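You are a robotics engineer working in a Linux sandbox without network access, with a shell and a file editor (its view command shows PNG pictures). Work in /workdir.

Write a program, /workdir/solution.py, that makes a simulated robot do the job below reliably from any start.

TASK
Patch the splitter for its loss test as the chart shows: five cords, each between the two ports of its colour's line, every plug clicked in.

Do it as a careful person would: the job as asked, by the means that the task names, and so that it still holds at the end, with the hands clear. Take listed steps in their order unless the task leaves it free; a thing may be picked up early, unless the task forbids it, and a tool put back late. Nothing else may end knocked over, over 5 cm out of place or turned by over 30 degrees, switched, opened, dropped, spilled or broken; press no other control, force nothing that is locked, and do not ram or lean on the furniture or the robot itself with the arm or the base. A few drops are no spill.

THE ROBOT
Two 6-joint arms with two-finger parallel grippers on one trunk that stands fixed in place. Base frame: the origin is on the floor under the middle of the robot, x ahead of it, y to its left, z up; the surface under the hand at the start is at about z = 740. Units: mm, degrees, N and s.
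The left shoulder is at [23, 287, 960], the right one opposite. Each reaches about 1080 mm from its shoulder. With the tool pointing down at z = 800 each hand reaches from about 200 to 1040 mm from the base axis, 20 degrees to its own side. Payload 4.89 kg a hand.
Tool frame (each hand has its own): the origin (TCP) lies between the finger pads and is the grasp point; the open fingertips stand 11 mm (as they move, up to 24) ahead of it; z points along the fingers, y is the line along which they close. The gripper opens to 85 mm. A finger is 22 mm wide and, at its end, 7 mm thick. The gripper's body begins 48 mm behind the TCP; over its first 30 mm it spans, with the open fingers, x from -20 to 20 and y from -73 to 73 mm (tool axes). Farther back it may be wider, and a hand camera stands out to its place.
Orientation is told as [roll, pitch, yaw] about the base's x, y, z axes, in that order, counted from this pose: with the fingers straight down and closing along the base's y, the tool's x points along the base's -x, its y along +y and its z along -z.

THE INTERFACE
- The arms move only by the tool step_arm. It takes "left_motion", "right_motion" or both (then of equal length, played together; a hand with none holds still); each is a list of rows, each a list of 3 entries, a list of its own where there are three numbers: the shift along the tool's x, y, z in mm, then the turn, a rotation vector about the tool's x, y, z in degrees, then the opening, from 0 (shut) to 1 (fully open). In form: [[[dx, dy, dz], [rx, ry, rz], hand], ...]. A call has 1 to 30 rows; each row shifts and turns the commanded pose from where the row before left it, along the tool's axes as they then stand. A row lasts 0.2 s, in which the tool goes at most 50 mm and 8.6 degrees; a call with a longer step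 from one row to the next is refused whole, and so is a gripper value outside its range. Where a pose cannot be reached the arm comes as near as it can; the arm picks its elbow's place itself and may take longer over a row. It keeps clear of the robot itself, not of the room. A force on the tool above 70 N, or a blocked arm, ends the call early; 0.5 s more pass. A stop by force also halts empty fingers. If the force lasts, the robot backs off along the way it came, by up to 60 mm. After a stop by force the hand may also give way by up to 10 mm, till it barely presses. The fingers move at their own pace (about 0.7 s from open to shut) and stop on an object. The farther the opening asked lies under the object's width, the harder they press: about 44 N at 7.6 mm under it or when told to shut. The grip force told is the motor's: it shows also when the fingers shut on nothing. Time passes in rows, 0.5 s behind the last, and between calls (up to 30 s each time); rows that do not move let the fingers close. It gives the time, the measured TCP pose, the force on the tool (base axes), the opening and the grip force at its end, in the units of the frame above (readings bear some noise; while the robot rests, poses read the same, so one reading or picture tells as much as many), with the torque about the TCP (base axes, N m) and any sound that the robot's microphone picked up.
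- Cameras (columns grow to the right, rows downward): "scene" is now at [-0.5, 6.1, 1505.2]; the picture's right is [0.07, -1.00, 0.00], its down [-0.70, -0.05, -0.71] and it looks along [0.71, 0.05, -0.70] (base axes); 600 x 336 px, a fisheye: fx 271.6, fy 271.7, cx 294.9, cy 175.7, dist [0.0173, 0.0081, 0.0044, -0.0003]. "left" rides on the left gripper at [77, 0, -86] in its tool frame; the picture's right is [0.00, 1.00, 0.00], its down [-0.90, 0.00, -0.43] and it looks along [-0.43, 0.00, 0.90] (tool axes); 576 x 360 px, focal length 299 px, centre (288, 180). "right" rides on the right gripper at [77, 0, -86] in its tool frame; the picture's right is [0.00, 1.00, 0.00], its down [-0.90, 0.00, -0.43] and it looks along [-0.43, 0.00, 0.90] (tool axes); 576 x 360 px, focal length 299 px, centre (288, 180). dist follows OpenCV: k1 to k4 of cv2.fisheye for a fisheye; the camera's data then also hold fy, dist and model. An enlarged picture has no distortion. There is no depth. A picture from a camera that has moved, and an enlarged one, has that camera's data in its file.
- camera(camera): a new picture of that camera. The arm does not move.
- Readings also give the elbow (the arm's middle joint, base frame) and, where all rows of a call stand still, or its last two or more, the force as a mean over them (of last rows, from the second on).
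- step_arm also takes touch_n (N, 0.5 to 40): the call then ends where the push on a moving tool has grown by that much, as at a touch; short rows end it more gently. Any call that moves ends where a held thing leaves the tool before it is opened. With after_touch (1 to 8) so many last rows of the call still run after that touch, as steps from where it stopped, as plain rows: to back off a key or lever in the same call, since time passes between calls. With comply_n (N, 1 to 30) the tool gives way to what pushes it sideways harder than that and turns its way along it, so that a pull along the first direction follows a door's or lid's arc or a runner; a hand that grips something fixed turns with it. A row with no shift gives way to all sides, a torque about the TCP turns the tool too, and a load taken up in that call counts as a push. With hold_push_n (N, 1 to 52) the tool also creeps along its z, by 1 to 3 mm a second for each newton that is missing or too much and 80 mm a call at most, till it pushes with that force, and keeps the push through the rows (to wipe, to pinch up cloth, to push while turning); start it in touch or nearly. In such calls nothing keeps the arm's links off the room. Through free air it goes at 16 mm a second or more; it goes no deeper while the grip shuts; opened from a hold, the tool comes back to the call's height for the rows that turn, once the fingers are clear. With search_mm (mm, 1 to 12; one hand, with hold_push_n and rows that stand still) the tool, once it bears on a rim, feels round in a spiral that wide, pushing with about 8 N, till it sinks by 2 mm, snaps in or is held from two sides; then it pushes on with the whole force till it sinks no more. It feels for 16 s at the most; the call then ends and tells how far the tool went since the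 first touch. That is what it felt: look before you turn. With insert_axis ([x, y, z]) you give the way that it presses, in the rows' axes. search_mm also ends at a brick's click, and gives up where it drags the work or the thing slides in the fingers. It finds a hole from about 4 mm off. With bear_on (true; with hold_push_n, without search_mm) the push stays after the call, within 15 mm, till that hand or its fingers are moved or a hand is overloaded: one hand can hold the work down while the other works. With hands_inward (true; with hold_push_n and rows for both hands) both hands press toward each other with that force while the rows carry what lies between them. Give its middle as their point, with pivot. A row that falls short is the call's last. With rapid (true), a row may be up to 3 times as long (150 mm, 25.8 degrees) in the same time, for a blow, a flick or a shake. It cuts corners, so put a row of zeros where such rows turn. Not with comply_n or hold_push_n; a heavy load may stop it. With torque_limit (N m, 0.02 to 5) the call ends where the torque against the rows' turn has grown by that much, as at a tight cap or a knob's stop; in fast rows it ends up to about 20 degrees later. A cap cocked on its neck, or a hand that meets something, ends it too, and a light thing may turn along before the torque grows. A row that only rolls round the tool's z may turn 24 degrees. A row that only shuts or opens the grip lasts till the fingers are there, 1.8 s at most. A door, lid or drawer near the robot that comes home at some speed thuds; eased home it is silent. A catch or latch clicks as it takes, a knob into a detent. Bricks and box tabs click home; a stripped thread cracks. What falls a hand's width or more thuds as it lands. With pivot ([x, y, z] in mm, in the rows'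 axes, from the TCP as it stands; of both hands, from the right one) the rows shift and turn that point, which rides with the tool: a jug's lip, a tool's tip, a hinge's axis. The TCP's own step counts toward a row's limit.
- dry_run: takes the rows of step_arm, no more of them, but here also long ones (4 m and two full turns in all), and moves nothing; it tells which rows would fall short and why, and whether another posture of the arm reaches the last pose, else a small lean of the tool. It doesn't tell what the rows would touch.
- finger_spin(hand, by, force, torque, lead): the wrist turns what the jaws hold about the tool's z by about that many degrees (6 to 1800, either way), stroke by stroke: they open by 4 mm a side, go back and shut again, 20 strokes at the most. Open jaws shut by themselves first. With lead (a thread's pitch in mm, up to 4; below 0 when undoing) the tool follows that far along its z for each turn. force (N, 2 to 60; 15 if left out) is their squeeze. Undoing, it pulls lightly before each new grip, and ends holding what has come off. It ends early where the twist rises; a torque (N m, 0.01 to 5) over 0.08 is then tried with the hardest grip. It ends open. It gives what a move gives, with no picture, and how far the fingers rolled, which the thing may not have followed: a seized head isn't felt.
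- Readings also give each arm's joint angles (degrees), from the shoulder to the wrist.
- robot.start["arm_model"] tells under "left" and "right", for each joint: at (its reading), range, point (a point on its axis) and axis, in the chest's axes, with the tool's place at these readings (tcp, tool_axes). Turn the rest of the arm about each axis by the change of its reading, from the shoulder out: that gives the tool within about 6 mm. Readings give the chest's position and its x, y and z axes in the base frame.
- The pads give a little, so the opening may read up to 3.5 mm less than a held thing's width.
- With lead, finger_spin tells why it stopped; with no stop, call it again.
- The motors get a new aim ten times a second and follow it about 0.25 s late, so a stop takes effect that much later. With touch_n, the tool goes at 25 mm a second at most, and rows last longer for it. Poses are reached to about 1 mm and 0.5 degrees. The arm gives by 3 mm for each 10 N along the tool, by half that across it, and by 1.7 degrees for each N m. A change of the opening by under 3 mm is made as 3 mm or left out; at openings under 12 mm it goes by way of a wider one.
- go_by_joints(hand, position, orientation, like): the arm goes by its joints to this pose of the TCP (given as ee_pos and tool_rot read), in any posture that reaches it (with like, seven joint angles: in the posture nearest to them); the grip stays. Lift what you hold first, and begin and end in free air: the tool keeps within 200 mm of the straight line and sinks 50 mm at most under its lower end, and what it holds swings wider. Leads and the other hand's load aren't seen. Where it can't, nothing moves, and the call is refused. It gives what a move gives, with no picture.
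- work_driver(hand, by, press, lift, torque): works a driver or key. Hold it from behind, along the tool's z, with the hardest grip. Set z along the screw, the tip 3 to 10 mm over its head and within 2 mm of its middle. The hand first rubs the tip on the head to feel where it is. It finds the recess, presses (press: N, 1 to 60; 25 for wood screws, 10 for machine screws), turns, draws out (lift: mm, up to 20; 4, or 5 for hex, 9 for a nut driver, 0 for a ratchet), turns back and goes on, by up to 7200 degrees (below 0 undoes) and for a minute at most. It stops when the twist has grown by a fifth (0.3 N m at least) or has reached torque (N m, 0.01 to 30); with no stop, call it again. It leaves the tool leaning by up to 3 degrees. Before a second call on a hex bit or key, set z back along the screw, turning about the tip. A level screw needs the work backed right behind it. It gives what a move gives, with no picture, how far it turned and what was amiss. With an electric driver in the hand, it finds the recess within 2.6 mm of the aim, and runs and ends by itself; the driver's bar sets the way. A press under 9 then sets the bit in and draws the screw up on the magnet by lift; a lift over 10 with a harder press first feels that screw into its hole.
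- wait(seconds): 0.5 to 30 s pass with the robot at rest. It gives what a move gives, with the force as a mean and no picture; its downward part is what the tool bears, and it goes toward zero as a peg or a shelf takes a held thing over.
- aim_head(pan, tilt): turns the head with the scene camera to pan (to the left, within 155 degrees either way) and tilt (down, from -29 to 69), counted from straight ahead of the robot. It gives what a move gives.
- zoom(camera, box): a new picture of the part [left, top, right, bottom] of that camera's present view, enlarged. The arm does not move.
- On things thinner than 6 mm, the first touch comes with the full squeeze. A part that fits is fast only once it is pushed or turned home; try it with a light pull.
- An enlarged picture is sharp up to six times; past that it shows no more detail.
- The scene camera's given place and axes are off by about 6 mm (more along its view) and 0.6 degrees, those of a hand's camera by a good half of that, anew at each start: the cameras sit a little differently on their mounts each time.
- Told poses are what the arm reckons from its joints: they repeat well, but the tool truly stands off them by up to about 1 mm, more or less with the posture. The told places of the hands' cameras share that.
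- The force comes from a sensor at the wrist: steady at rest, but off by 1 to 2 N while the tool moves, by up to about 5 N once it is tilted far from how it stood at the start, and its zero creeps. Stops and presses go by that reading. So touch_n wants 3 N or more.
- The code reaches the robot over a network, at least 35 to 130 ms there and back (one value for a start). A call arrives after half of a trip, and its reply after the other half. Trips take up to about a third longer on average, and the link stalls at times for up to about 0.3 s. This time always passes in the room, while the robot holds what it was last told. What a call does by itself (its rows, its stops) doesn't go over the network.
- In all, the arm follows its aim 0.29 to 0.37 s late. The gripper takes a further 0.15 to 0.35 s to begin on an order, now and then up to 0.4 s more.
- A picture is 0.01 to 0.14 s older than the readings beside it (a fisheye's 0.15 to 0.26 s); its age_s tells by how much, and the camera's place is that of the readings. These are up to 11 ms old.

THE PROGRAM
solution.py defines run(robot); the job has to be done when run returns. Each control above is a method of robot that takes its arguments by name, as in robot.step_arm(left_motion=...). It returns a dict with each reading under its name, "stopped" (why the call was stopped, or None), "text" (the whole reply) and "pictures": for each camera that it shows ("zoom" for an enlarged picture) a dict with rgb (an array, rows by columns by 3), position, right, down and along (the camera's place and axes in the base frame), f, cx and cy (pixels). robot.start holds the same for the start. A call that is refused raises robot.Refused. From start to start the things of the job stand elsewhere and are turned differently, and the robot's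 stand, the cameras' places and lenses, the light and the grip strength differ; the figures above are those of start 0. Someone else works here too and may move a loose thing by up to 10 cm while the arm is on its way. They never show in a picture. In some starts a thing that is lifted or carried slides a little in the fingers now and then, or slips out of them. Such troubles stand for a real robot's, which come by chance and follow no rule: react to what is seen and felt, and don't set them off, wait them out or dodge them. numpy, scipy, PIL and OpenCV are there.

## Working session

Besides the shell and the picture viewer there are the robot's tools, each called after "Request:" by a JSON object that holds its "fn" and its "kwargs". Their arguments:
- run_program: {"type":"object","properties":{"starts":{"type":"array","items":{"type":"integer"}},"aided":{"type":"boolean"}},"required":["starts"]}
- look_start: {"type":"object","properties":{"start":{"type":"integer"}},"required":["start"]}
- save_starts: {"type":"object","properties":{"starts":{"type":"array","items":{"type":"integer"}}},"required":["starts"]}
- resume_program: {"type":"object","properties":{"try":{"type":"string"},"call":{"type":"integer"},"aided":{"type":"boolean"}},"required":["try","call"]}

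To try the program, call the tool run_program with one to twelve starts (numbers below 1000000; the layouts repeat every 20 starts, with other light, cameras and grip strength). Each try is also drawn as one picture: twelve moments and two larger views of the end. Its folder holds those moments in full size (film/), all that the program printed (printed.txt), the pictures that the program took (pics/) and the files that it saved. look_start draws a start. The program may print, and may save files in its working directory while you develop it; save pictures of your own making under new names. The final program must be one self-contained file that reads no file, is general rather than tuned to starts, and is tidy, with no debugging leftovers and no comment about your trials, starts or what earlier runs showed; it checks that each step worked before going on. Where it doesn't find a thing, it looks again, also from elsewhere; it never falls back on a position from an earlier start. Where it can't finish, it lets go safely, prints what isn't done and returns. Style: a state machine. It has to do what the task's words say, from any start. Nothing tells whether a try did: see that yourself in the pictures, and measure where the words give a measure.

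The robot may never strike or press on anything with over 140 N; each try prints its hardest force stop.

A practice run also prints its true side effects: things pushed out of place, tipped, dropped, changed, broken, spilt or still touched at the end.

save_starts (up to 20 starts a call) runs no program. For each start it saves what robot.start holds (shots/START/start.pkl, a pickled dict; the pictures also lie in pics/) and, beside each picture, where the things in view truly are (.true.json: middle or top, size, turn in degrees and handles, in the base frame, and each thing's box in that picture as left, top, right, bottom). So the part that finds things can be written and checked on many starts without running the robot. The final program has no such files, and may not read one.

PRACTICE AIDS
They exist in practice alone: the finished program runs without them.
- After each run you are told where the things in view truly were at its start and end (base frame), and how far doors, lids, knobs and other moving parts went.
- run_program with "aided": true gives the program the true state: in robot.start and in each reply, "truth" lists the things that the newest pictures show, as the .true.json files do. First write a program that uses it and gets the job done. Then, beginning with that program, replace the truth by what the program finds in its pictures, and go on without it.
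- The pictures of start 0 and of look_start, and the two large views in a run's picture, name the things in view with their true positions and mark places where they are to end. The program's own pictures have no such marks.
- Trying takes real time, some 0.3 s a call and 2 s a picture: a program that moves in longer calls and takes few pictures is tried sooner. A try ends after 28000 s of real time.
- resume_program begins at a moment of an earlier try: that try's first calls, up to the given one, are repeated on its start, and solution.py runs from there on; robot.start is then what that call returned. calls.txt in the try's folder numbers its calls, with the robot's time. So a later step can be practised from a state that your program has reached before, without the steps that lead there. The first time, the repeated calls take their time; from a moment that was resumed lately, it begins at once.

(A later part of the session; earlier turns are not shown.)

View /workdir/v/a.png

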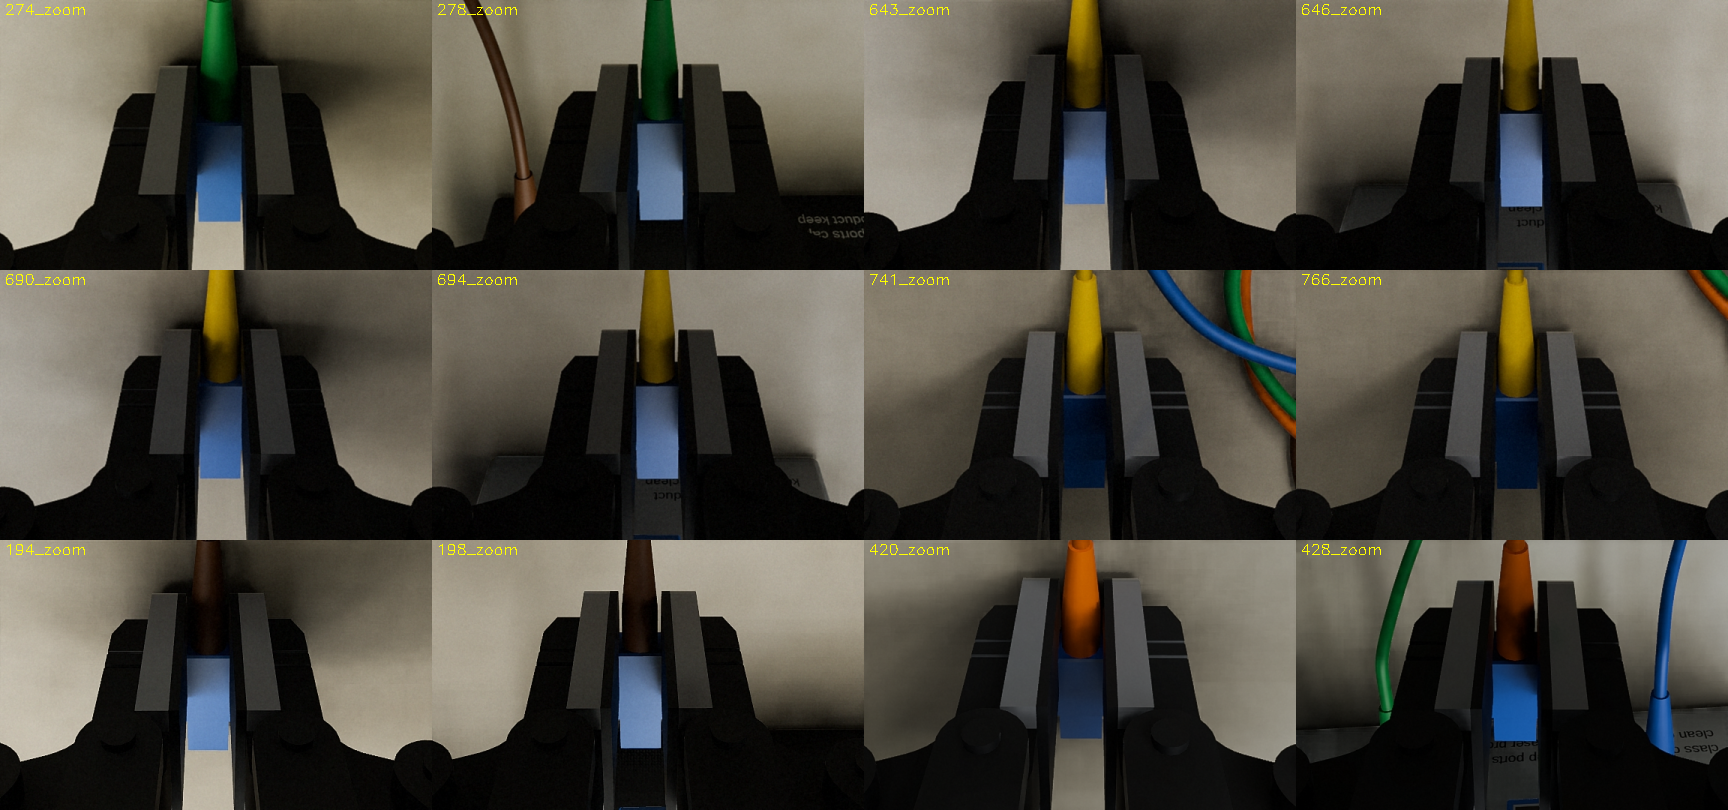

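```bash
cd /workdir && wc -l src/*.py && cat src/a_geo.py && cat src/d_plugs.py
```

```text
  162 src/a_geo.py
   90 src/b_survey.py
  117 src/c_ports.py
  303 src/d_plugs.py
  165 src/e_hand.py
  748 src/f_job.py
 1585 total
"""Patches the splitter for its loss test: five cords, each between the two ports of its chart line.

The head reads the chart and finds ports and plugs; the hands' cameras measure them closely. One
plug after the other is taken by its body, carried to its port and pushed till it clicks. A cord that
is caught up in others is lifted right out first, and one that patched cords would cover is laid aside.
"""
import math

import cv2
import numpy as np
from scipy import ndimage
from scipy.optimize import least_squares
from scipy.spatial.transform import Rotation

UP = np.array([0.0, 0.0, 1.0])
FLAT = np.array([1.0, 1.0, 0.0])
TOOL_DOWN = np.diag([-1.0, 1.0, -1.0])
COLOURS = ("yellow", "blue", "orange", "green", "brown")
PORT_NAMES = ("LASER", "IN", "1", "2", "3", "4", "A", "B", "C", "D")
BOX_OF_PORT = (0, 1, 1, 1, 1, 1, 2, 2, 2, 2)
PORT_GROUPS = ((0,), (1, 2), (3, 4, 5), (6, 7), (8, 9))     # each fits into one close picture

# The equipment, in mm.
BENCH_Z = 740.0                 # first guess; the fingertips feel for the real one
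PORT_HEIGHT = 47.8              # a port's axis over the bench
PORT_PITCH = 32.0
BENCH_HALF = 465.0              # of the stretch before the ports on which the cords can lie
PORT_JUT = 8.0                  # from a box's face to its ports' mouths
PORT_ALONG = (0.0, 0.0, 48.0, 80.0, 112.0, 144.0, 0.0, 32.0, 64.0, 96.0)    # from its box's first port
FRAME_HALF = (5.18, 4.43)       # the grey frame round a port's mouth
BOX_HEIGHT = 108.0
CORD_RADIUS = 1.5
CORD_LENGTH = 360.0             # between the boots
BELLY = 200.0                   # how far before the ports a patched cord lies, at most
# A plug's own axes: x along it, from the back of its blue body to the nose; z up as it lies.
BODY_LENGTH = 24.0
NOSE_LENGTH = 8.0
BODY_HALF = (4.7, 3.85)
NOSE_HALF = (4.2, 3.85)
TOP_FACE = (23.2, 4.17)         # length and half width of the body's flat top
BOOT_LENGTH = 24.0
BOOT_RADII = ((0.0, 3.55), (-9.0, 3.55), (-BOOT_LENGTH, 2.1))
HOME_DEPTH = 8.7                # of a clicked plug's nose behind the frame

# The gripper and the way it takes a plug, in mm.
FULL_OPENING = 85.0
STRADDLE = 15.0                 # the opening with which the fingers come down round a plug
ON_SIDE = 8.7                   # a narrower grip is on a plug that lies on its side, or on its boot or cord
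TIP_AHEAD = 24.5                # nearly shut fingertips, ahead of the TCP
FINGER_HALF = 11.0
# Its outline at that opening: height over the fingertips, half length, half width.
GRIPPER_OUTLINE = np.array([[0.0, 11.0, 14.5], [7.0, 11.0, 14.5], [7.5, 11.0, 21.5], [35.0, 13.5, 21.5],
                            [45.0, 15.0, 38.0], [60.0, 17.0, 48.0], [90.0, 19.5, 66.0]])
GRIP_ALONG = 0.5                # the TCP's place along a plug; it leaves the nose free
SHOULDER_GRIP = -FINGER_HALF     # fingers on the boot there bear on the back of the body
CARRY_HEIGHT = 86.0             # of the TCP over the bench: the fingertips clear plugged cords
HANG_HEIGHT = 510.0             # of the TCP, at which a cord held by one plug hangs free
PAY_OUT = 480.0                 # the TCP's height plus its way along a lane, as it lays a cord down
STAND_OFF = 70.0                # from a port, where the held plug is checked
AIM_OFFSETS = ((0.0, 0.0), (0.0, 2.3), (0.0, -2.3), (2.0, 0.0), (-2.0, 0.0), (0.0, 4.6), (0.0, -4.6))

# Lanes in which cords are laid aside: start, bend and end, each as (before, left of) the row's middle.
PARKING_LANES = (((252.0, -225.0), (150.0, -415.0), (-30.0, -425.0)),
                 ((252.0, -105.0), (140.0, -315.0), (-30.0, -335.0)),
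                 ((245.0, 330.0), (245.0, 140.0), (245.0, -50.0)))

# Forces, in N.
TOUCH = 4.5
TUG = 6.0                       # the most that a carried cord may pull
PROBE_PUSH = 18.0               # enough to tell a port's rim from its mouth
HARDEST_PUSH = 52.0
ARM_STIFFNESS = 3.5             # per mm
PATIENCE = 16                   # rounds in a row that may pass without a plug going in


def turn(vector):
    """The rotation matrix of a rotation vector in degrees."""
    return Rotation.from_rotvec(vector, degrees=True).as_matrix()


def euler(roll, pitch, yaw):
    return Rotation.from_euler("xyz", [roll, pitch, yaw], degrees=True).as_matrix()


def tool_axes(yaw, pitch=0.0, roll=0.0):
    return euler(roll, pitch, yaw) @ TOOL_DOWN


def heading(yaw):
    return np.array([math.cos(math.radians(yaw)), math.sin(math.radians(yaw)), 0.0])


def bearing(vector):
    return math.degrees(math.atan2(vector[1], vector[0]))


def wrap(angle):
    return (angle + 180.0) % 360.0 - 180.0


def norm(vector):
    return float(np.linalg.norm(vector))


def curve(start, bend, end):
    """Points along the smooth curve from `start` to `end` that is drawn toward `bend`."""
    share = np.linspace(0.0, 1.0, 13)[:, None]
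    return (1.0 - share) ** 2 * start + 2.0 * share * (1.0 - share) * bend + share ** 2 * end


def ramp(values, middle, width):
    return np.clip(0.5 + (values - middle) / width, 0.0, 1.0)


class View:
    """A picture with its pinhole camera. `mount` corrects the told place and axes."""

    def __init__(self, picture, mount=None):
        self.rgb = np.asarray(picture["rgb"]).astype(np.float32)
        self.f = float(picture["f"])
        self.centre = np.array([picture["cx"], picture["cy"]], float) - 0.5
        self.told_position = np.array(picture["position"], float)
        self.told_axes = np.array([picture["right"], picture["down"], picture["along"]], float).T
        self.correct(np.zeros(6) if mount is None else mount)

    def correct(self, mount):
        self.position = self.told_position + self.told_axes @ mount[:3]
        self.axes = self.told_axes @ turn(mount[3:])

    def local(self, points):
        return (np.asarray(points, float) - self.position) @ self.axes

    def project(self, points):
        local = self.local(points)
        return local[..., :2] / np.maximum(local[..., 2:], 1e-3) * self.f + self.centre

    def rays(self, pixels):
        flat = (np.asarray(pixels, float) - self.centre) / self.f
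        return np.concatenate([flat, np.ones_like(flat[..., :1])], -1) @ self.axes.T

    def on_plane(self, pixels, point, normal=UP):
        rays = self.rays(pixels)
        return self.position + rays * (((point - self.position) @ normal) / (rays @ normal))[..., None]

    def sample(self, image, points, outside=0.0):
        """The values of `image` where a 2-d array of points falls."""
        pixels = self.project(points).astype(np.float32)
        return cv2.remap(image, pixels[..., 0], pixels[..., 1], cv2.INTER_LINEAR,
                         borderValue=(outside,) * 4)


def blueness(rgb, white, blur=0.7):
    """Log of blue over red, counted from the colour `white`."""
    smooth = cv2.GaussianBlur(rgb, (0, 0), blur) / white * white.mean() + 6.0
    return np.log(smooth[..., 2] / smooth[..., 0])


def pale_colour(rgb):
    """The colour of the bright, plain surface that fills most of a picture."""
    pixels = rgb.reshape(-1, 3)[::5]
    light = pixels.sum(1)
    return np.median(pixels[light >= np.percentile(light, 60)], 0) + 1.0


class Plug:
    """Where a plug is: `place` is the middle of its body's back, `axes` its own axes."""

    def __init__(self, colour, place, axes, score=0.0):
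        self.colour, self.place, self.axes, self.score = colour, np.array(place, float), axes, score

    def at(self, along, aside=0.0, above=0.0):
        """The point, or the points, with these coordinates in the plug's own axes."""
        return self.place + np.stack(np.broadcast_arrays(along, aside, above), -1) @ self.axes.T

    @property
    def yaw(self):
        return bearing(self.axes[:, 0])

    @property
    def dip(self):
        """Degrees by which the nose points down."""
        return -math.degrees(math.asin(self.axes[2, 0]))


def colour_masks(view, white, blur=0.7):
    """How surely each pixel has each cord's colour (0 to 1), and whether it is nearly black."""
    tint = np.log((cv2.GaussianBlur(view.rgb, (0, 0), blur) + 6.0) / (white + 6.0)).astype(np.float32)
    red, green, blue = tint[..., 0], tint[..., 1], tint[..., 2]
    rust, gold = red - green, green - blue
    warm = ramp(rust - 0.12 * gold, 0.15, 0.1) * ramp(gold, 0.06, 0.1)
    bright = ramp(red + 0.5 * (red - blue), 0.2, 0.2)
    return {"blue": ramp(blue - red, 0.23, 0.16) * ramp(-gold, 0.04, 0.08),
            "green": ramp(-rust, 0.18, 0.14) * ramp(gold, 0.06, 0.08),
            "yellow": ramp(gold, 0.3, 0.2) * ramp(rust, -0.04, 0.08) * (1.0 - warm) * ramp(red, -1.0, 0.3),
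            "orange": warm * bright,
            "brown": warm * (1.0 - bright),
            "black": ramp(-tint.max(2), 1.35, 0.3)}


def shades_of(colour):
    """The masks in which a colour shows: orange in the shade passes for brown, and the other way round."""
    return ("orange", "brown") if colour in ("orange", "brown") else (colour,)


def boot_radius(along):
    return np.interp(along, *np.array(BOOT_RADII[::-1]).T)


def find_plugs(view, masks, bench, allowed):
    """Plugs that lie on the bench where `allowed(points)` holds, best first."""
    level = UP * (bench + BODY_HALF[1])
    per_mm = view.f / norm(view.on_plane(np.array(view.rgb.shape[1::-1]) / 2.0, level) - view.position)
    depth = cv2.distanceTransform((masks["blue"] > 0.5).astype(np.uint8), cv2.DIST_L2, 3)
    rows, columns = np.nonzero(depth > 2.3 * per_mm)
    seeds = view.on_plane(np.c_[columns, rows], level)
    seeds = seeds[np.unique((seeds[:, :2] / 1.5).round(), axis=0, return_index=True)[1]]
    seeds = seeds[allowed(seeds)][:3000]
    if not len(seeds):
        return []
    slant = (seeds - view.position) / (view.position[2] - level[2]) * [1.0, 1.0, 0.0]

    def share(mask, axes, along, aside, outward=None, height=0.0):
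        points = seeds[:, None] + np.c_[along - BODY_LENGTH / 2, aside] @ axes[:, :2].T
        if outward is not None:
            normals = outward @ axes[:, :2].T
            points = points + np.abs(slant @ normals.T)[..., None] * normals * height
        return view.sample(mask, points).mean(1)

    body = np.mgrid[2:23:4, -3:4:3].reshape(2, -1)
    boot = np.mgrid[-20:-2:3, -1:2:1].reshape(2, -1)
    sides = np.mgrid[2:23:4, -1:2:2].reshape(2, -1)
    necks = np.mgrid[-20:-5:3, -1:2:2].reshape(2, -1)
    scores = []
    yaws = np.arange(0.0, 360.0, 5.0)
    for yaw in yaws:
        axes = euler(0.0, 0.0, yaw)
        inside = share(masks["blue"], axes, *body)
        beside = share(masks["blue"], axes, sides[0], sides[1] * 6.8,
                       np.c_[0 * sides[1], sides[1]], BODY_HALF[1])
        ahead = share(masks["blue"], axes, np.full(3, BODY_LENGTH + 2.5), np.array([-3.0, 0.0, 3.0]),
                      np.tile([1.0, 0.0], (3, 1)), BODY_HALF[1])
        row = []
        for colour in COLOURS:
            filled = share(masks[colour], axes, boot[0], boot[1] * (boot_radius(boot[0]) - 1.5))
            spilt = share(np.maximum(masks[colour], masks["blue"]), axes, necks[0],
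                          necks[1] * (boot_radius(necks[0]) + 2.0), np.c_[0 * necks[1], necks[1]], 1.5)
            row.append(inside * filled - 0.4 * beside - 0.25 * ahead - 0.4 * spilt)
        scores.append(row)
    scores = np.array(scores)
    best = scores.reshape(-1, len(seeds)).max(0)
    plugs = []
    for seed in np.argsort(-best):
        if best[seed] < 0.4:
            break
        yaw, colour = np.unravel_index(scores[:, :, seed].argmax(), scores.shape[:2])
        axes = euler(0.0, 0.0, yaws[yaw])
        plug = Plug(COLOURS[colour], seeds[seed] - axes[:, 0] * BODY_LENGTH / 2, axes, best[seed])
        if not any(overlaps(plug, other) for other in plugs):
            plugs.append(plug)
    return plugs


def overlaps(plug, other):
    """Whether the middle of one plug's body falls within the other plug."""
    along, aside, _ = (plug.at(BODY_LENGTH / 2) - other.place) @ other.axes
    return -BOOT_LENGTH < along < BODY_LENGTH + 3.0 and abs(aside) < 6.5


def block(back, front, half):
    return np.array([[x, y * half[0], z * half[1]] for x in (back, front) for y in (-1, 1) for z in (-1, 1)])


def rings(radii):
    angles = np.arange(12) * math.pi / 6
    return np.vstack([np.c_[np.full(12, x), r * np.cos(angles), r * np.sin(angles)] for x, r in radii])


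BLUE_PARTS = (block(0.0, BODY_LENGTH - NOSE_LENGTH, BODY_HALF),
              block(BODY_LENGTH - NOSE_LENGTH, BODY_LENGTH, NOSE_HALF))
BOOT_PARTS = (rings(BOOT_RADII), rings(((-BOOT_LENGTH, CORD_RADIUS), (-BOOT_LENGTH - 9.0, CORD_RADIUS))))
TAIL_ROOM = rings(((0.0, 5.5), (-BOOT_LENGTH, 4.5), (-BOOT_LENGTH - 26.0, 9.0)))    # holds its boot and cord


def outline_distance(view, parts, plug, pixels):
    """How far pixels lie outside the outline of convex parts of a plug, in mm."""
    distances = []
    for part in parts:
        shown = view.project(plug.place + part @ plug.axes.T)
        hull = shown[cv2.convexHull(shown.astype(np.float32), returnPoints=False).ravel()]
        edges = np.roll(hull, -1, 0) - hull
        normals = np.c_[edges[:, 1], -edges[:, 0]] / (np.linalg.norm(edges, axis=1)[:, None] + 1e-9)
        distances.append((pixels @ normals.T - (hull * normals).sum(1)).max(1))
    return np.min(distances, 0) * view.local(plug.place)[2] / view.f


def fit_plug(shots, guess, slack):
    """Fits a plug's outline to (view, masks) pairs, starting from `guess`.

    `slack` tells how far the plug may be from the guess: mm along the base's axes, then
    degrees about its own. The result's score is the share of the outline that agrees.
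    """
    def posed(x):
        return Plug(guess.colour, guess.place + x[:3], guess.axes @ turn(x[3:6]))

    def gather(view, masks, plug, band):
        shown = view.project(plug.place + np.vstack(BLUE_PARTS + BOOT_PARTS[:1]) @ plug.axes.T)
        per_mm = view.f / view.local(plug.place)[2]
        low = np.clip(shown.min(0) - band * per_mm, 0, view.rgb.shape[1::-1]).astype(int)
        high = np.clip(shown.max(0) + band * per_mm, 0, view.rgb.shape[1::-1]).astype(int)
        step = max(1, round(per_mm * band / 7.0))
        pixels = np.mgrid[low[0]:high[0]:step, low[1]:high[1]:step].reshape(2, -1).T
        near = np.minimum(np.abs(outline_distance(view, BLUE_PARTS, plug, pixels)),
                          np.abs(outline_distance(view, BOOT_PARTS[:1], plug, pixels))) < band
        pixels = pixels[near]
        seen = {name: mask[pixels[:, 1], pixels[:, 0]] for name, mask in masks.items()}
        own = sum(seen[colour] for colour in shades_of(guess.colour))
        others = sum(seen[colour] for colour in COLOURS) - own - seen["blue"] * (guess.colour != "blue")
        hidden = np.maximum(others, seen["black"] * (1.0 - seen["blue"]))
        return view, pixels, seen["blue"], own, np.clip(1.0 - hidden, 0.0, 1.0)

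    def misfit(x, samples, softness):
        plug = posed(x)
        parts = []
        for view, pixels, blue, own, weight in samples:
            body = ramp(x[6] - outline_distance(view, BLUE_PARTS, plug, pixels), 0.0, softness)
            boot = ramp(x[6] - outline_distance(view, BOOT_PARTS, plug, pixels), 0.0, softness)
            if guess.colour == "blue":
                parts.append((np.maximum(body, boot) - blue) * weight)
                continue
            if (view.position - plug.place) @ plug.axes[:, 0] < 0.0:
                body = body * (1.0 - boot)
            else:
                boot = boot * (1.0 - body)
            parts += [(body - blue) * weight, (boot - own) * weight]
        return np.concatenate(parts)

    x = np.zeros(7)
    for band, softness in ((5.0, 4.0), (2.5, 1.6), (1.3, 0.6)):
        samples = [gather(view, masks, posed(x), band) for view, masks in shots]
        count = sum(len(sample[1]) for sample in samples)
        if count < 50:
            return posed(x)
        spread = np.append(slack, 0.2)
        x = least_squares(lambda x: np.concatenate([misfit(x, samples, softness) * math.sqrt(2000.0 / count),
                                                    x / spread]),
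                          x, x_scale=[1, 1, 1, 5, 3, 2, 0.3], max_nfev=15).x
    plug = posed(x)
    wrong = (np.abs(misfit(x, samples, 0.6)) > 0.6).sum()
    plug.score = 1.0 - 2.0 * wrong / max(sum(sample[4].sum() for sample in samples), 1.0)
    return plug


def top_edges(view, plug):
    """Sharp edges across the top of a plug, as (places along it, rise of blue there, change of colour)."""
    along = np.arange(-14.0, 42.0, 0.04)
    strip = view.sample(view.rgb, plug.at(along[:, None], np.linspace(-2.8, 2.8, 41), BODY_HALF[1]))
    slope = 15.0 * ndimage.gaussian_filter1d(np.sqrt(strip.mean(1)), 6.0, axis=0, order=1)
    slope -= ndimage.median_filter(slope, (101, 1))        # takes out the soft edges of shadows
    change = np.linalg.norm(slope, axis=1)
    edges = (change == ndimage.maximum_filter1d(change, 49)) & (change > 0.2)
    return along[edges], slope[edges, 2], change[edges]


def find_top_face(view, guess):
    """Pixels on the rear, nose, right and left edge of a held plug's top face; or None."""
    along, rise, change = top_edges(view, guess)
    faces = []
    for nose, sharpness in zip(along, change):
        for rear, step in [*zip(along, rise), (nose - TOP_FACE[0], 0.25)]:      # shade can hide the rear edge
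            if rear < 12.0 and step > 0.0 and abs(nose - rear - 22.0) < 9.0:
                between = change[(along > rear + 0.5) & (along < nose)].max(initial=0.0)
                faces.append((min(step, sharpness) + 0.2 * step + 0.1 * sharpness - between
                              - 0.04 * abs(nose - rear - TOP_FACE[0]), rear, nose))
    if not faces or max(faces)[0] < 0.2:
        return None
    _, rear, nose = max(faces)
    waist, aside = rear + np.linspace(0.25, 0.65, 41) * (nose - rear), np.arange(-7.0, 7.0, 0.02)
    section = view.sample(view.rgb[..., 2], guess.at(waist[:, None], aside, BODY_HALF[1])).mean(0)
    slope = ndimage.gaussian_filter1d(section, 8.0, order=1)
    right, left = aside[np.argmax(slope * (aside < -2.0))], aside[np.argmin(slope * (aside > 2.0))]
    middle = (right + left) / 2.0
    return view.project(guess.at([rear, nose, waist.mean(), waist.mean()], [middle, middle, right, left],
                                 BODY_HALF[1]))


def fit_held(view, guess, face, slack, noise, bias=0.0):
    """Shifts and tilts `guess` till its top face shows at the pixels `face`.

    The face's place, length, width and middle are compared, less `bias`. Returns the plug and
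    what is left over of these four measures.
    """
    def posed(x):
        return Plug(guess.colour, guess.at(*x[:3]), guess.axes @ turn([0.0, x[3], 0.0]))

    def measures(pixels):
        return np.array([pixels[0, 1], pixels[1, 1] - pixels[0, 1], pixels[2, 0] - pixels[3, 0],
                         pixels[2:, 0].mean()]) * view.local(guess.place)[2] / view.f

    def misfit(x):
        edges = posed(x).at(TOP_FACE[0] * np.array([0.0, 1.0, 0.45, 0.45]),
                            TOP_FACE[1] * np.array([0.0, 0.0, -1.0, 1.0]), BODY_HALF[1])
        return measures(face) - measures(view.project(edges))

    x = least_squares(lambda x: np.concatenate([(misfit(x) - bias) / noise, x / slack]), np.zeros(4)).x
    return posed(x), misfit(x)


def standing_out(view, home):
    """By how many mm the back of a plug in a port stands out from `home`."""
    along, rise, _ = top_edges(view, home)
    return -max(zip(rise[along < 3.0], along[along < 3.0]), default=(0.0, -HOME_DEPTH))[1]


def shows_boot(view, masks, plug):
    """Whether a boot of the plug's colour is seen where it should be."""
    boot = plug.at(np.arange(-20.0, -2.0)[:, None], np.array([-1.0, 0.0, 1.0]), 1.5)
    return view.sample(sum(masks[colour] for colour in shades_of(plug.colour)), boot).mean() > 0.35


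def trace_cord(shots, plug):
    """Follows a plug's cord through two views; returns (point, yaw toward the plug) every 6 mm."""
    own = [(view, sum(masks[colour] for colour in shades_of(plug.colour))) for view, masks in shots]
    bends, slopes = (grid.ravel() for grid in np.meshgrid(np.arange(-36.0, 37.0, 3.0), np.arange(-9, 10) / 10.0))
    point, yaw, course = plug.at(-BOOT_LENGTH), plug.yaw, []
    for _ in range(int(CORD_LENGTH / 12.0)):
        ways = np.array([slope * UP - heading(yaw + bend) for bend, slope in zip(bends, slopes)])
        points = point + ways[:, None] * np.arange(2.0, 15.0, 2.0)[:, None]
        shown = np.min([view.sample(mask, points) for view, mask in own], 0).mean(1)
        best = np.argmax(shown - 0.003 * np.abs(bends) - 0.1 * np.abs(slopes))
        if shown[best] < 0.3:
            break
        point, yaw = point + 6.0 * ways[best], yaw + bends[best]
        course.append((point, yaw))
    return course


def cords_across(shots, plug, along):
    """For places along a plug's line: whether other cords lie or hang over or close beside it."""
    places, aside, height = np.meshgrid(along, np.arange(-9.0, 9.1), np.arange(-2.0, 48.0, 3.0), indexing="ij")
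    points = (plug.at(places, aside) + height[..., None] * UP).reshape(len(along), -1, 3)
    seen = []
    for view, masks in shots:
        pixels = view.project(points).reshape(-1, 2)
        body = outline_distance(view, BLUE_PARTS, plug, pixels).reshape(points.shape[:2]) < 1.5
        boot = outline_distance(view, (TAIL_ROOM,), plug, pixels).reshape(points.shape[:2]) < 0.0
        hidden = view.sample(masks["black"], points, 1.0) * ~(body | boot)
        kin = {plug.colour} | ({"orange", "brown"} if plug.colour in ("orange", "brown", "yellow") else set())
        seen.append([np.maximum(view.sample(masks[colour], points), hidden)
                     * ~((body | boot) & (colour in kin or colour == "blue")) for colour in COLOURS])
    return (np.min(seen, 0).max(0) > 0.6).sum(1) >= 3


def plug_corners(plug):
    """Points along the upper edges of a plug."""
    along = np.arange(-BOOT_LENGTH, BODY_LENGTH + 1.0, 4.0)[:, None]
    radius = np.where(along < 0.0, boot_radius(along), BODY_HALF[0])
    return plug.at(along, radius * [-1.0, 0.0, 1.0], np.minimum(radius, BODY_HALF[1])).reshape(-1, 3)


def fouls(tips, yaw, points, margin):
    """Whether a gripper that comes down to `tips`, pointing down, meets any of the points."""
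    along, aside, height = ((np.reshape(points, (-1, 3)) - tips) @ euler(0.0, 0.0, yaw)).T
    heights, lengths, widths = GRIPPER_OUTLINE.T
    return bool(np.any((height > 0.0) & (np.abs(along) < np.interp(height, heights, lengths) + margin)
                       & (np.abs(aside) < np.interp(height, heights, widths) + margin)))
```

```bash
cd /workdir && cat src/e_hand.py && cat dev/hook.py && cat dev/theld.py && cat dev/build.sh && cat dev/util.py
```

```text
class Setback(Exception):
    """A step did not work out; the job backs off and looks again."""


class Hand:
    """One arm with its gripper and camera. Poses are a TCP place and (yaw, pitch, roll)."""

    def __init__(self, robot, side):
        self.robot, self.side = robot, side
        self.sign = 1.0 if side == "left" else -1.0
        self.grip = 1.0
        self.mount = np.zeros(6)
        self.white = None
        self.sightings = []
        self.ports = {}                 # port -> (mouth, yaw), as this hand measured it
        self.bench = None               # the bench's height, as this hand felt it
        self.popped = False             # whether a plug was heard to come out
        self.angles = np.zeros(3)
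        self.read(robot.start)
        self.posture = list(robot.start[side + "_joint angles"])
        seat = View(robot.start["pictures"][side])
        self.camera_place = (seat.position - self.place) @ self.axes
        self.camera_axes = self.axes.T @ seat.axes
        self.size, self.f = np.array(seat.rgb.shape[1::-1]), seat.f
        model = robot.start["arm_model"][side]
        base, shoulder, _, elbow, wrist, cuff, flange = np.array(model["point"])
        hinge = np.array(model["axis"][1])
        self.base = base + robot.start["chest position"]
        self.offset = abs((cuff - base) @ hinge)
        self.span = norm(np.cross(elbow - shoulder, hinge)) + norm(np.cross(wrist - elbow, hinge))
        self.cuff_length = abs((flange - cuff) @ np.array(model["axis"][5]))
        self.tool_length = abs((np.array(model["tcp"]) - cuff) @ np.array(model["axis"][6]))

    def read(self, reply):
        self.reply = reply
        self.place = np.array(reply[self.side + "_ee_pos"], float)
        roll, pitch, yaw = reply[self.side + "_tool_rot"]
        self.angles = np.array([self.angles[0] + wrap(yaw - self.angles[0]), pitch, roll])
        self.axes = tool_axes(*self.angles)
        self.force = np.array(reply[self.side + "_force"], float)
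        self.opening = float(reply[self.side + "_opening"])

    @property
    def holding(self):
        return self.grip == 0.0 and self.opening > 1.0

    @property
    def tips(self):
        """The height of the fingertips' lowest corner."""
        return self.place[2] + TIP_AHEAD * self.axes[2, 2] - FINGER_HALF * abs(self.axes[2, 0])

    def spare_reach(self, place, angles=(0.0, 0.0, 0.0)):
        """By how many mm the arm could stretch farther than this pose needs."""
        fingers = tool_axes(*angles)[:, 2]
        wrist = place - self.tool_length * fingers - self.base
        out = heading(self.azimuth(wrist + self.base))
        cuff = np.cross(fingers, np.cross(out, UP))
        cuff *= np.sign(cuff @ out) * self.cuff_length / norm(cuff)
        return self.span - math.hypot((wrist - cuff) @ out, (wrist - cuff)[2])

    def within_reach(self, place):
        """`place`, drawn in toward the arm's base if need be."""
        inward = (self.base - place) * FLAT
        for _ in range(4):
            place = place + inward / norm(inward) * max(10.0 - self.spare_reach(place), 0.0)
        return place

    def azimuth(self, place):
        way = (place - self.base)[:2]
        return bearing(way) + self.sign * math.degrees(math.asin(min(1.0, self.offset / norm(way))))

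    def nearest_yaw(self, place, yaw):
        """The yaw closest to `yaw` that the wrist can take at this place."""
        azimuth = self.azimuth(place)
        return azimuth + float(np.clip(wrap(yaw - azimuth), -171.0, 171.0))

    def send(self, rows, **options):
        """Plays rows; returns why they were stopped, if they were."""
        for first in range(0, len(rows), 30):
            self.read(self.robot.step_arm(**{self.side + "_motion": rows[first:first + 30]}, **options))
            self.popped = self.popped or "heard: pop" in self.reply["text"]
            if self.reply["stopped"]:
                break
        return self.reply["stopped"]

    def rows_through(self, poses, stride, swing=7.0):
        place, angles, rows = self.place, self.angles, []
        for goal, goal_angles in poses:
            goal_angles = angles if goal_angles is None else np.array(goal_angles, float)
            count = max(1, math.ceil(norm(goal - place) / stride), math.ceil(norm(goal_angles - angles) / swing))
            for step in range(count):
                axes = tool_axes(*(angles + (goal_angles - angles) * step / count))
                after = tool_axes(*(angles + (goal_angles - angles) * (step + 1) / count))
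                rows.append([((goal - place) / count @ axes).tolist(),
                             Rotation.from_matrix(axes.T @ after).as_rotvec(degrees=True).tolist(), self.grip])
            place, angles = goal, goal_angles
        return rows

    def follow(self, poses, stride=45.0, **options):
        """Goes through (place, angles) poses; nothing is meant to be in the way."""
        stopped = self.send(self.rows_through(poses, stride), **options)
        if stopped or norm(self.place - poses[-1][0]) > 8.0:
            raise Setback(f"the {self.side} hand did not get to {poses[-1][0].round()}: {stopped}")

    def go(self, place, angles=None, stride=45.0, **options):
        self.follow([(place, angles)], stride, **options)

    def go_by_joints(self, place):
        """Goes to `place`, pointing down, in a posture like the one at the start."""
        self.read(self.robot.go_by_joints(hand=self.side, position=place.tolist(), orientation=[0.0, 0.0, 0.0],
                                          like=self.posture))
        self.angles[0] = wrap(self.angles[0])

    def settle(self, place, angles):
        """Goes to a pose nearby and takes out what is left of the error."""
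        for _ in range(3):
            if norm(self.place - place) < 0.5 and np.abs(self.angles - angles).max() < 0.8:
                break
            self.go(place, angles, 8.0)

    def shift(self, way, stride, **options):
        """Shifts the commanded pose, also while in touch with something."""
        return self.send(self.rows_through([(self.place + way, None)], stride), **options)

    def feel_down(self, bench):
        """Lowers the fingertips till they touch something, and returns its height."""
        self.shift((bench - 4.0 - self.tips) * UP, 2.0, touch_n=TOUCH)
        return self.tips

    def rise(self, place):
        """Goes up to `place`; where a cord holds the fingers back, it slips out from under it."""
        for dodge, limit in ((-30.0, TUG), (60.0, TUG), (-30.0, TUG), (0.0, 2.0 * TUG)):
            if not self.shift(place - self.place, 15.0, touch_n=limit):
                return
            self.shift(-15.0 * UP, 6.0, touch_n=TUG)
            self.shift(dodge * heading(self.angles[0]), 10.0, touch_n=TUG)
        raise Setback(f"the {self.side} hand is held down")

    def set_opening(self, width):
        self.grip = min(width / FULL_OPENING, 1.0)
        self.shift(np.zeros(3), 1.0)

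    def look(self, target=None, times=1.0):
        """A picture, enlarged round the point `target` if there is one."""
        if target is None:
            return View(self.robot.camera(camera=self.side)["pictures"][self.side], self.mount)
        axes = self.axes @ self.camera_axes
        local = (target - self.place - self.axes @ self.camera_place) @ axes - self.mount[:3]
        half = self.size / 2.0 / times
        middle = np.clip(local[:2] / local[2] * self.f + self.size / 2.0, half, self.size - half)
        box = [int(round(edge)) for edge in np.concatenate([middle - half, middle + half])]
        return View(self.robot.zoom(camera=self.side, box=box)["pictures"]["zoom"], self.mount)

    def facing(self, target, distance, angles):
        """The TCP place from which the camera looks straight at `target`."""
        axes = tool_axes(*angles)
        return target - axes @ (self.camera_place + distance * self.camera_axes[:, 2])

    def in_tool(self, plug):
        return Plug(plug.colour, (plug.place - self.place) @ self.axes, self.axes.T @ plug.axes, plug.score)

    def in_room(self, held):
        return Plug(held.colour, self.place + self.axes @ held.place, self.axes @ held.axes, held.score)


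import pickle as _pk, time as _time
_last = {}
import builtins as _bi
_logf = open('log.txt', 'w')
def _log(*a, **k): _bi.print(*a, **k, file=_logf, flush=True)
def print(*a, **k):
    _log(*a, **k)
    if str(a[0]).startswith(('Done', 'Not done')): _bi.print(*a, **k)
def _r(v, n=1): return np.round(np.array(v, float), n).tolist()
def _truth(colour, near):
    tr = [t for t in _last.get('truth', []) if t['name'] == colour + ' cord plug']
    if not tr: return None
    return min(tr, key=lambda t: norm(np.array(t['centre']) - near))
def _ts(t): return '' if t is None else f"T {t['centre']} y{wrap(t['yaw'] + 90):.0f} t{t['tilt']} {t['foot_top_z']}"
class _Spy:
    def __init__(s, r): s._r = r; s.start = r.start; s.Refused = r.Refused; s.n = _BASE
    def __getattr__(s, k):
        def call(**kw):
            o = getattr(s._r, k)(**kw); s.n += 1; _last['n'] = s.n
            if 'pictures' in o and o['pictures']: _last['truth'] = o.get('truth', [])
            if 'clock' in o: _last['t'] = o['clock']
            for l in o.get('text', '').split('\n'):
                if l.startswith('heard') and 'snap' not in l: print('   !', s.n, l)
            st = o.get('stopped')
            if st and not ('touch_n' in kw and kw['touch_n'] == TOUCH and 'push' in st + 'push' and 'left the' not in st): print('   !', s.n, st[:150])
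            return o
        return call
def _wrap(name, before=None, after=None):
    orig = getattr(Job, name)
    def f(self, *a):
        if before: before(self, *a)
        out = None
        try:
            out = orig(self, *a); return out
        finally:
            if after: after(self, out, *a)
    f.__name__ = name
    setattr(Job, name, f)
def _save(self):
    print('--- call', _last.get('n'), 't', _last.get('t'))
    d = {k: v for k, v in self.__dict__.items() if k in ('ports', 'yaw', 'chart', 'done', 'head_mount', 'depth', 'bench', 'parked')}
    d['hands'] = [{k: getattr(h, k) for k in ('mount', 'white', 'ports', 'bench', 'posture', 'camera_place', 'camera_axes')} for h in self.hands]
    _pk.dump(d, open(f"state_{_last['n']:04d}.pkl", 'wb'))
_wrap('look', _save)
_wrap('solve_ports', None, lambda s, o, h, *a: print('ports', h.side, _r(h.mount, 2), [_r(h.ports[p][0]) for p in (0, 1, 6) if p in h.ports], [len(x[2]) for x in h.sightings], 'z', _r(a[0][0, 2] - PORT_HEIGHT)))
_wrap('search', lambda s: print('SEARCH', [(p.colour[:2], round(275 - s.aside(p.place)), round(s.ahead(p.place)), round(float(p.score), 2)) for p in s.loose if p.score <= 0.7], len(s.loose) + len(s.done)))
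_wrap('choose', None, lambda s, o: o and print('>>>', s.plug.colour, PORT_NAMES[s.port], s.hand.side, s.errand.__name__, 'a', round(s.ahead(s.plug.place)), 'r', round(275 - s.aside(s.plug.place)), 'min', round(float(min(p.score for p in s.loose)), 2)))
_wrap('inspect', None, lambda s, o: print('  fit', _r(s.plug.at(2.0)), 'y', round(s.plug.yaw), 'dip', round(s.plug.dip), 's', round(float(s.plug.score), 2), _ts(_truth(s.plug.colour, s.plug.place)), 'way', s.entry, s.grip_at))
_wrap('grasp', None, lambda s, o: print('  grasp', _last['n'], 'tips', _r(s.hand.tips - s.hand.bench), 'op', s.hand.opening, o and o.__name__))
def _seen(s, o):
    t = _truth(s.held.colour, s.hand.place)
    print('  held', _last['n'], o, _r(s.held.place), 'p', round(s.levelling_pitch(), 1), '' if t is None else f"T {_r((np.array(t['centre']) - s.hand.place) @ s.hand.axes + [2, 0, 0])} t{t['tilt']}")
_wrap('see_held', None, _seen)
_trail = []
_sh = Hand.shift
def _shift(h, *a, **k):
    o = _sh(h, *a, **k)
    j = _last.get('job')
    if j: _trail.append('%.1f/%.0f%s' % (j.depth_in_port(), (_last['ease'] - h.force) @ heading(j.yaw), '*' * ('snap' in h.reply['text'])))
    return o
Hand.shift = _shift
def _pb(s, *a): _trail.clear(); _last['job'] = s; _last['ease'] = s.hand.force
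def _pa(s, o, *a):
    _last['job'] = None
    print('  press', _last['n'], o, ' '.join(_trail), 'off', _r((s.hand.in_room(s.held).at(BODY_LENGTH) - s.hand.ports[s.port][0])[1:]), 'F', _r(s.hand.force, 0))
_wrap('press_home', _pb, _pa)
_wrap('inspect_cord', None, lambda s, o: print('  cord', _last['n'], s.entry, _r(s.plug.at(s.entry)), round(s.plug.yaw)))
_wrap('press_again', lambda s: print('  PRESS AGAIN', _last['n']))
_wrap('lay_down', None, lambda s, o: print('  laid', _last['n'], _r(s.hand.place, 0)))
_fl = Job.free_lane
def _free_lane(s, *a):
    lane = _fl(s, *a); print('  lane', _last['n'], 'r', round(275 - s.aside(lane[0])), '->', round(275 - s.aside(lane[-1]))); return lane
Job.free_lane = _free_lane
_fp = fit_plug
_fits = []
def fit_plug(shots, guess, *a, **k):
    out = _fp(shots, guess, *a, **k)
    _fits.append(dict(n=_last['n'], views=[(v.rgb.astype(np.uint8), v.f, v.centre, v.position, v.axes) for v, m in shots], guess=(guess.colour, guess.place, guess.axes), truth=_truth(guess.colour, guess.place), bench=_last['J'].hand.bench, white=_last['J'].hand.white, ports=_last['J'].ports))
    _pk.dump(_fits, open('fits.pkl', 'wb'))
    return out
_so = standing_out
def standing_out(v, home):
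    out = _so(v, home); print(' out', home.colour[:3], round(out, 1), end=';'); return out
_BASE = 0
def run(robot):
    spy = _Spy(robot); _last["n"] = _BASE
    if _RESUME:
        s0 = _pk.load(open(_RESUME.rsplit('/', 1)[0] + '/start.pkl', 'rb'))
        spy.start = {**s0, **{k: v for k, v in robot.start.items() if k != 'pictures' and 'joint' not in k}}
    else: s0 = dict(robot.start)
    _pk.dump(s0, open('start.pkl', 'wb'))
    job = _last['J'] = Job(spy)
    if _RESUME:
        d = _pk.load(open(_RESUME, 'rb'))
        for h, hd in zip(job.hands, d.pop('hands')): h.__dict__.update(hd); h.grip = STRADDLE / FULL_OPENING
        job.__dict__.update(d)
        job.head = View(robot.camera(camera='scene')['pictures']['scene'])
        job.survey = job.look
    job.run()
_RESUME = None
import sys,glob,re,pickle; sys.path.insert(0,'dev')
from util import *
import pic
exec(''.join(open(f).read() for f in sorted(glob.glob('src/[a-e]_*.py'))))
def cases(run):
    class R: start=pickle.load(open(run+'/start.pkl','rb'))
    H={s:Hand(R,s) for s in ('left','right')}
    st=pickle.load(open(sorted(glob.glob(run+'/state_*.pkl'))[0],'rb'))
    for h,d in zip(H.values(),st['hands']): h.mount=d['mount']
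    import os
    log=run+'/log.txt' if os.path.exists(run+'/log.txt') else run+'/printed.txt'
    first=True
    for l in open(log):
        if l.startswith('>>>'): colour,side=l.split()[1],l.split()[3]; first=True
        m=re.match(r'  held (\d+) \w+ \[(.*?)\] p (\S+)(.*)',l)
        if m:
            h=H[side]; f=pic.at(run,int(m[1])); v=View(load(f),h.mount)
            h.axes=v.told_axes@h.camera_axes.T; h.place=v.told_position-h.axes@h.camera_place
            if first:
                z=float(m[2].split(',')[2]); yaw=bearing(-h.axes[:,0])
                g=Plug(colour,h.place+h.axes@[0.5,0,z],euler(0,0,yaw)); held=h.in_tool(g)
            yield int(m[1]),colour,side,first,v,h.in_room(held),m[2],m[3],m[4],f
            first=False
if __name__=='__main__':
    import matplotlib; matplotlib.use('Agg')
#!/bin/bash
cd /workdir; cat src/[a-f]_*.py $1 > solution.py; python3 -m py_compile solution.py && wc -l solution.py
import json, pickle, numpy as np, cv2
def load(path):
    c=json.load(open(path[:-4]+'.json'))
    c={k:(np.array(v) if isinstance(v,list) else v) for k,v in c.items()}
    c['rgb']=cv2.imread(path)[:,:,::-1].copy()
    return c
def start(i): return pickle.load(open(f'/workdir/shots/{i}/start.pkl','rb'))
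def ray(c,u,v):
    if c.get('model')=='fisheye':
        K=np.array([[c['f'],0,c['cx']],[0,c['fy'],c['cy']],[0,0,1]])
        x,y=cv2.fisheye.undistortPoints(np.array([[[u,v]]],float),K,np.array(c['dist'],float))[0,0]
    else: x,y=(u-c['cx'])/c['f'],(v-c['cy'])/c['f']
    d=c['right']*x+c['down']*y+c['along']; return d/np.linalg.norm(d)
def onz(c,u,v,z):
    d=ray(c,u,v); return c['position']+d*(z-c['position'][2])/d[2]
def tri(obs):
    A=np.zeros((3,3));b=np.zeros(3)
    for c,u,v in obs:
        d=ray(c,u,v);P=np.eye(3)-np.outer(d,d);A+=P;b+=P@c['position']
    return np.linalg.solve(A,b)
```

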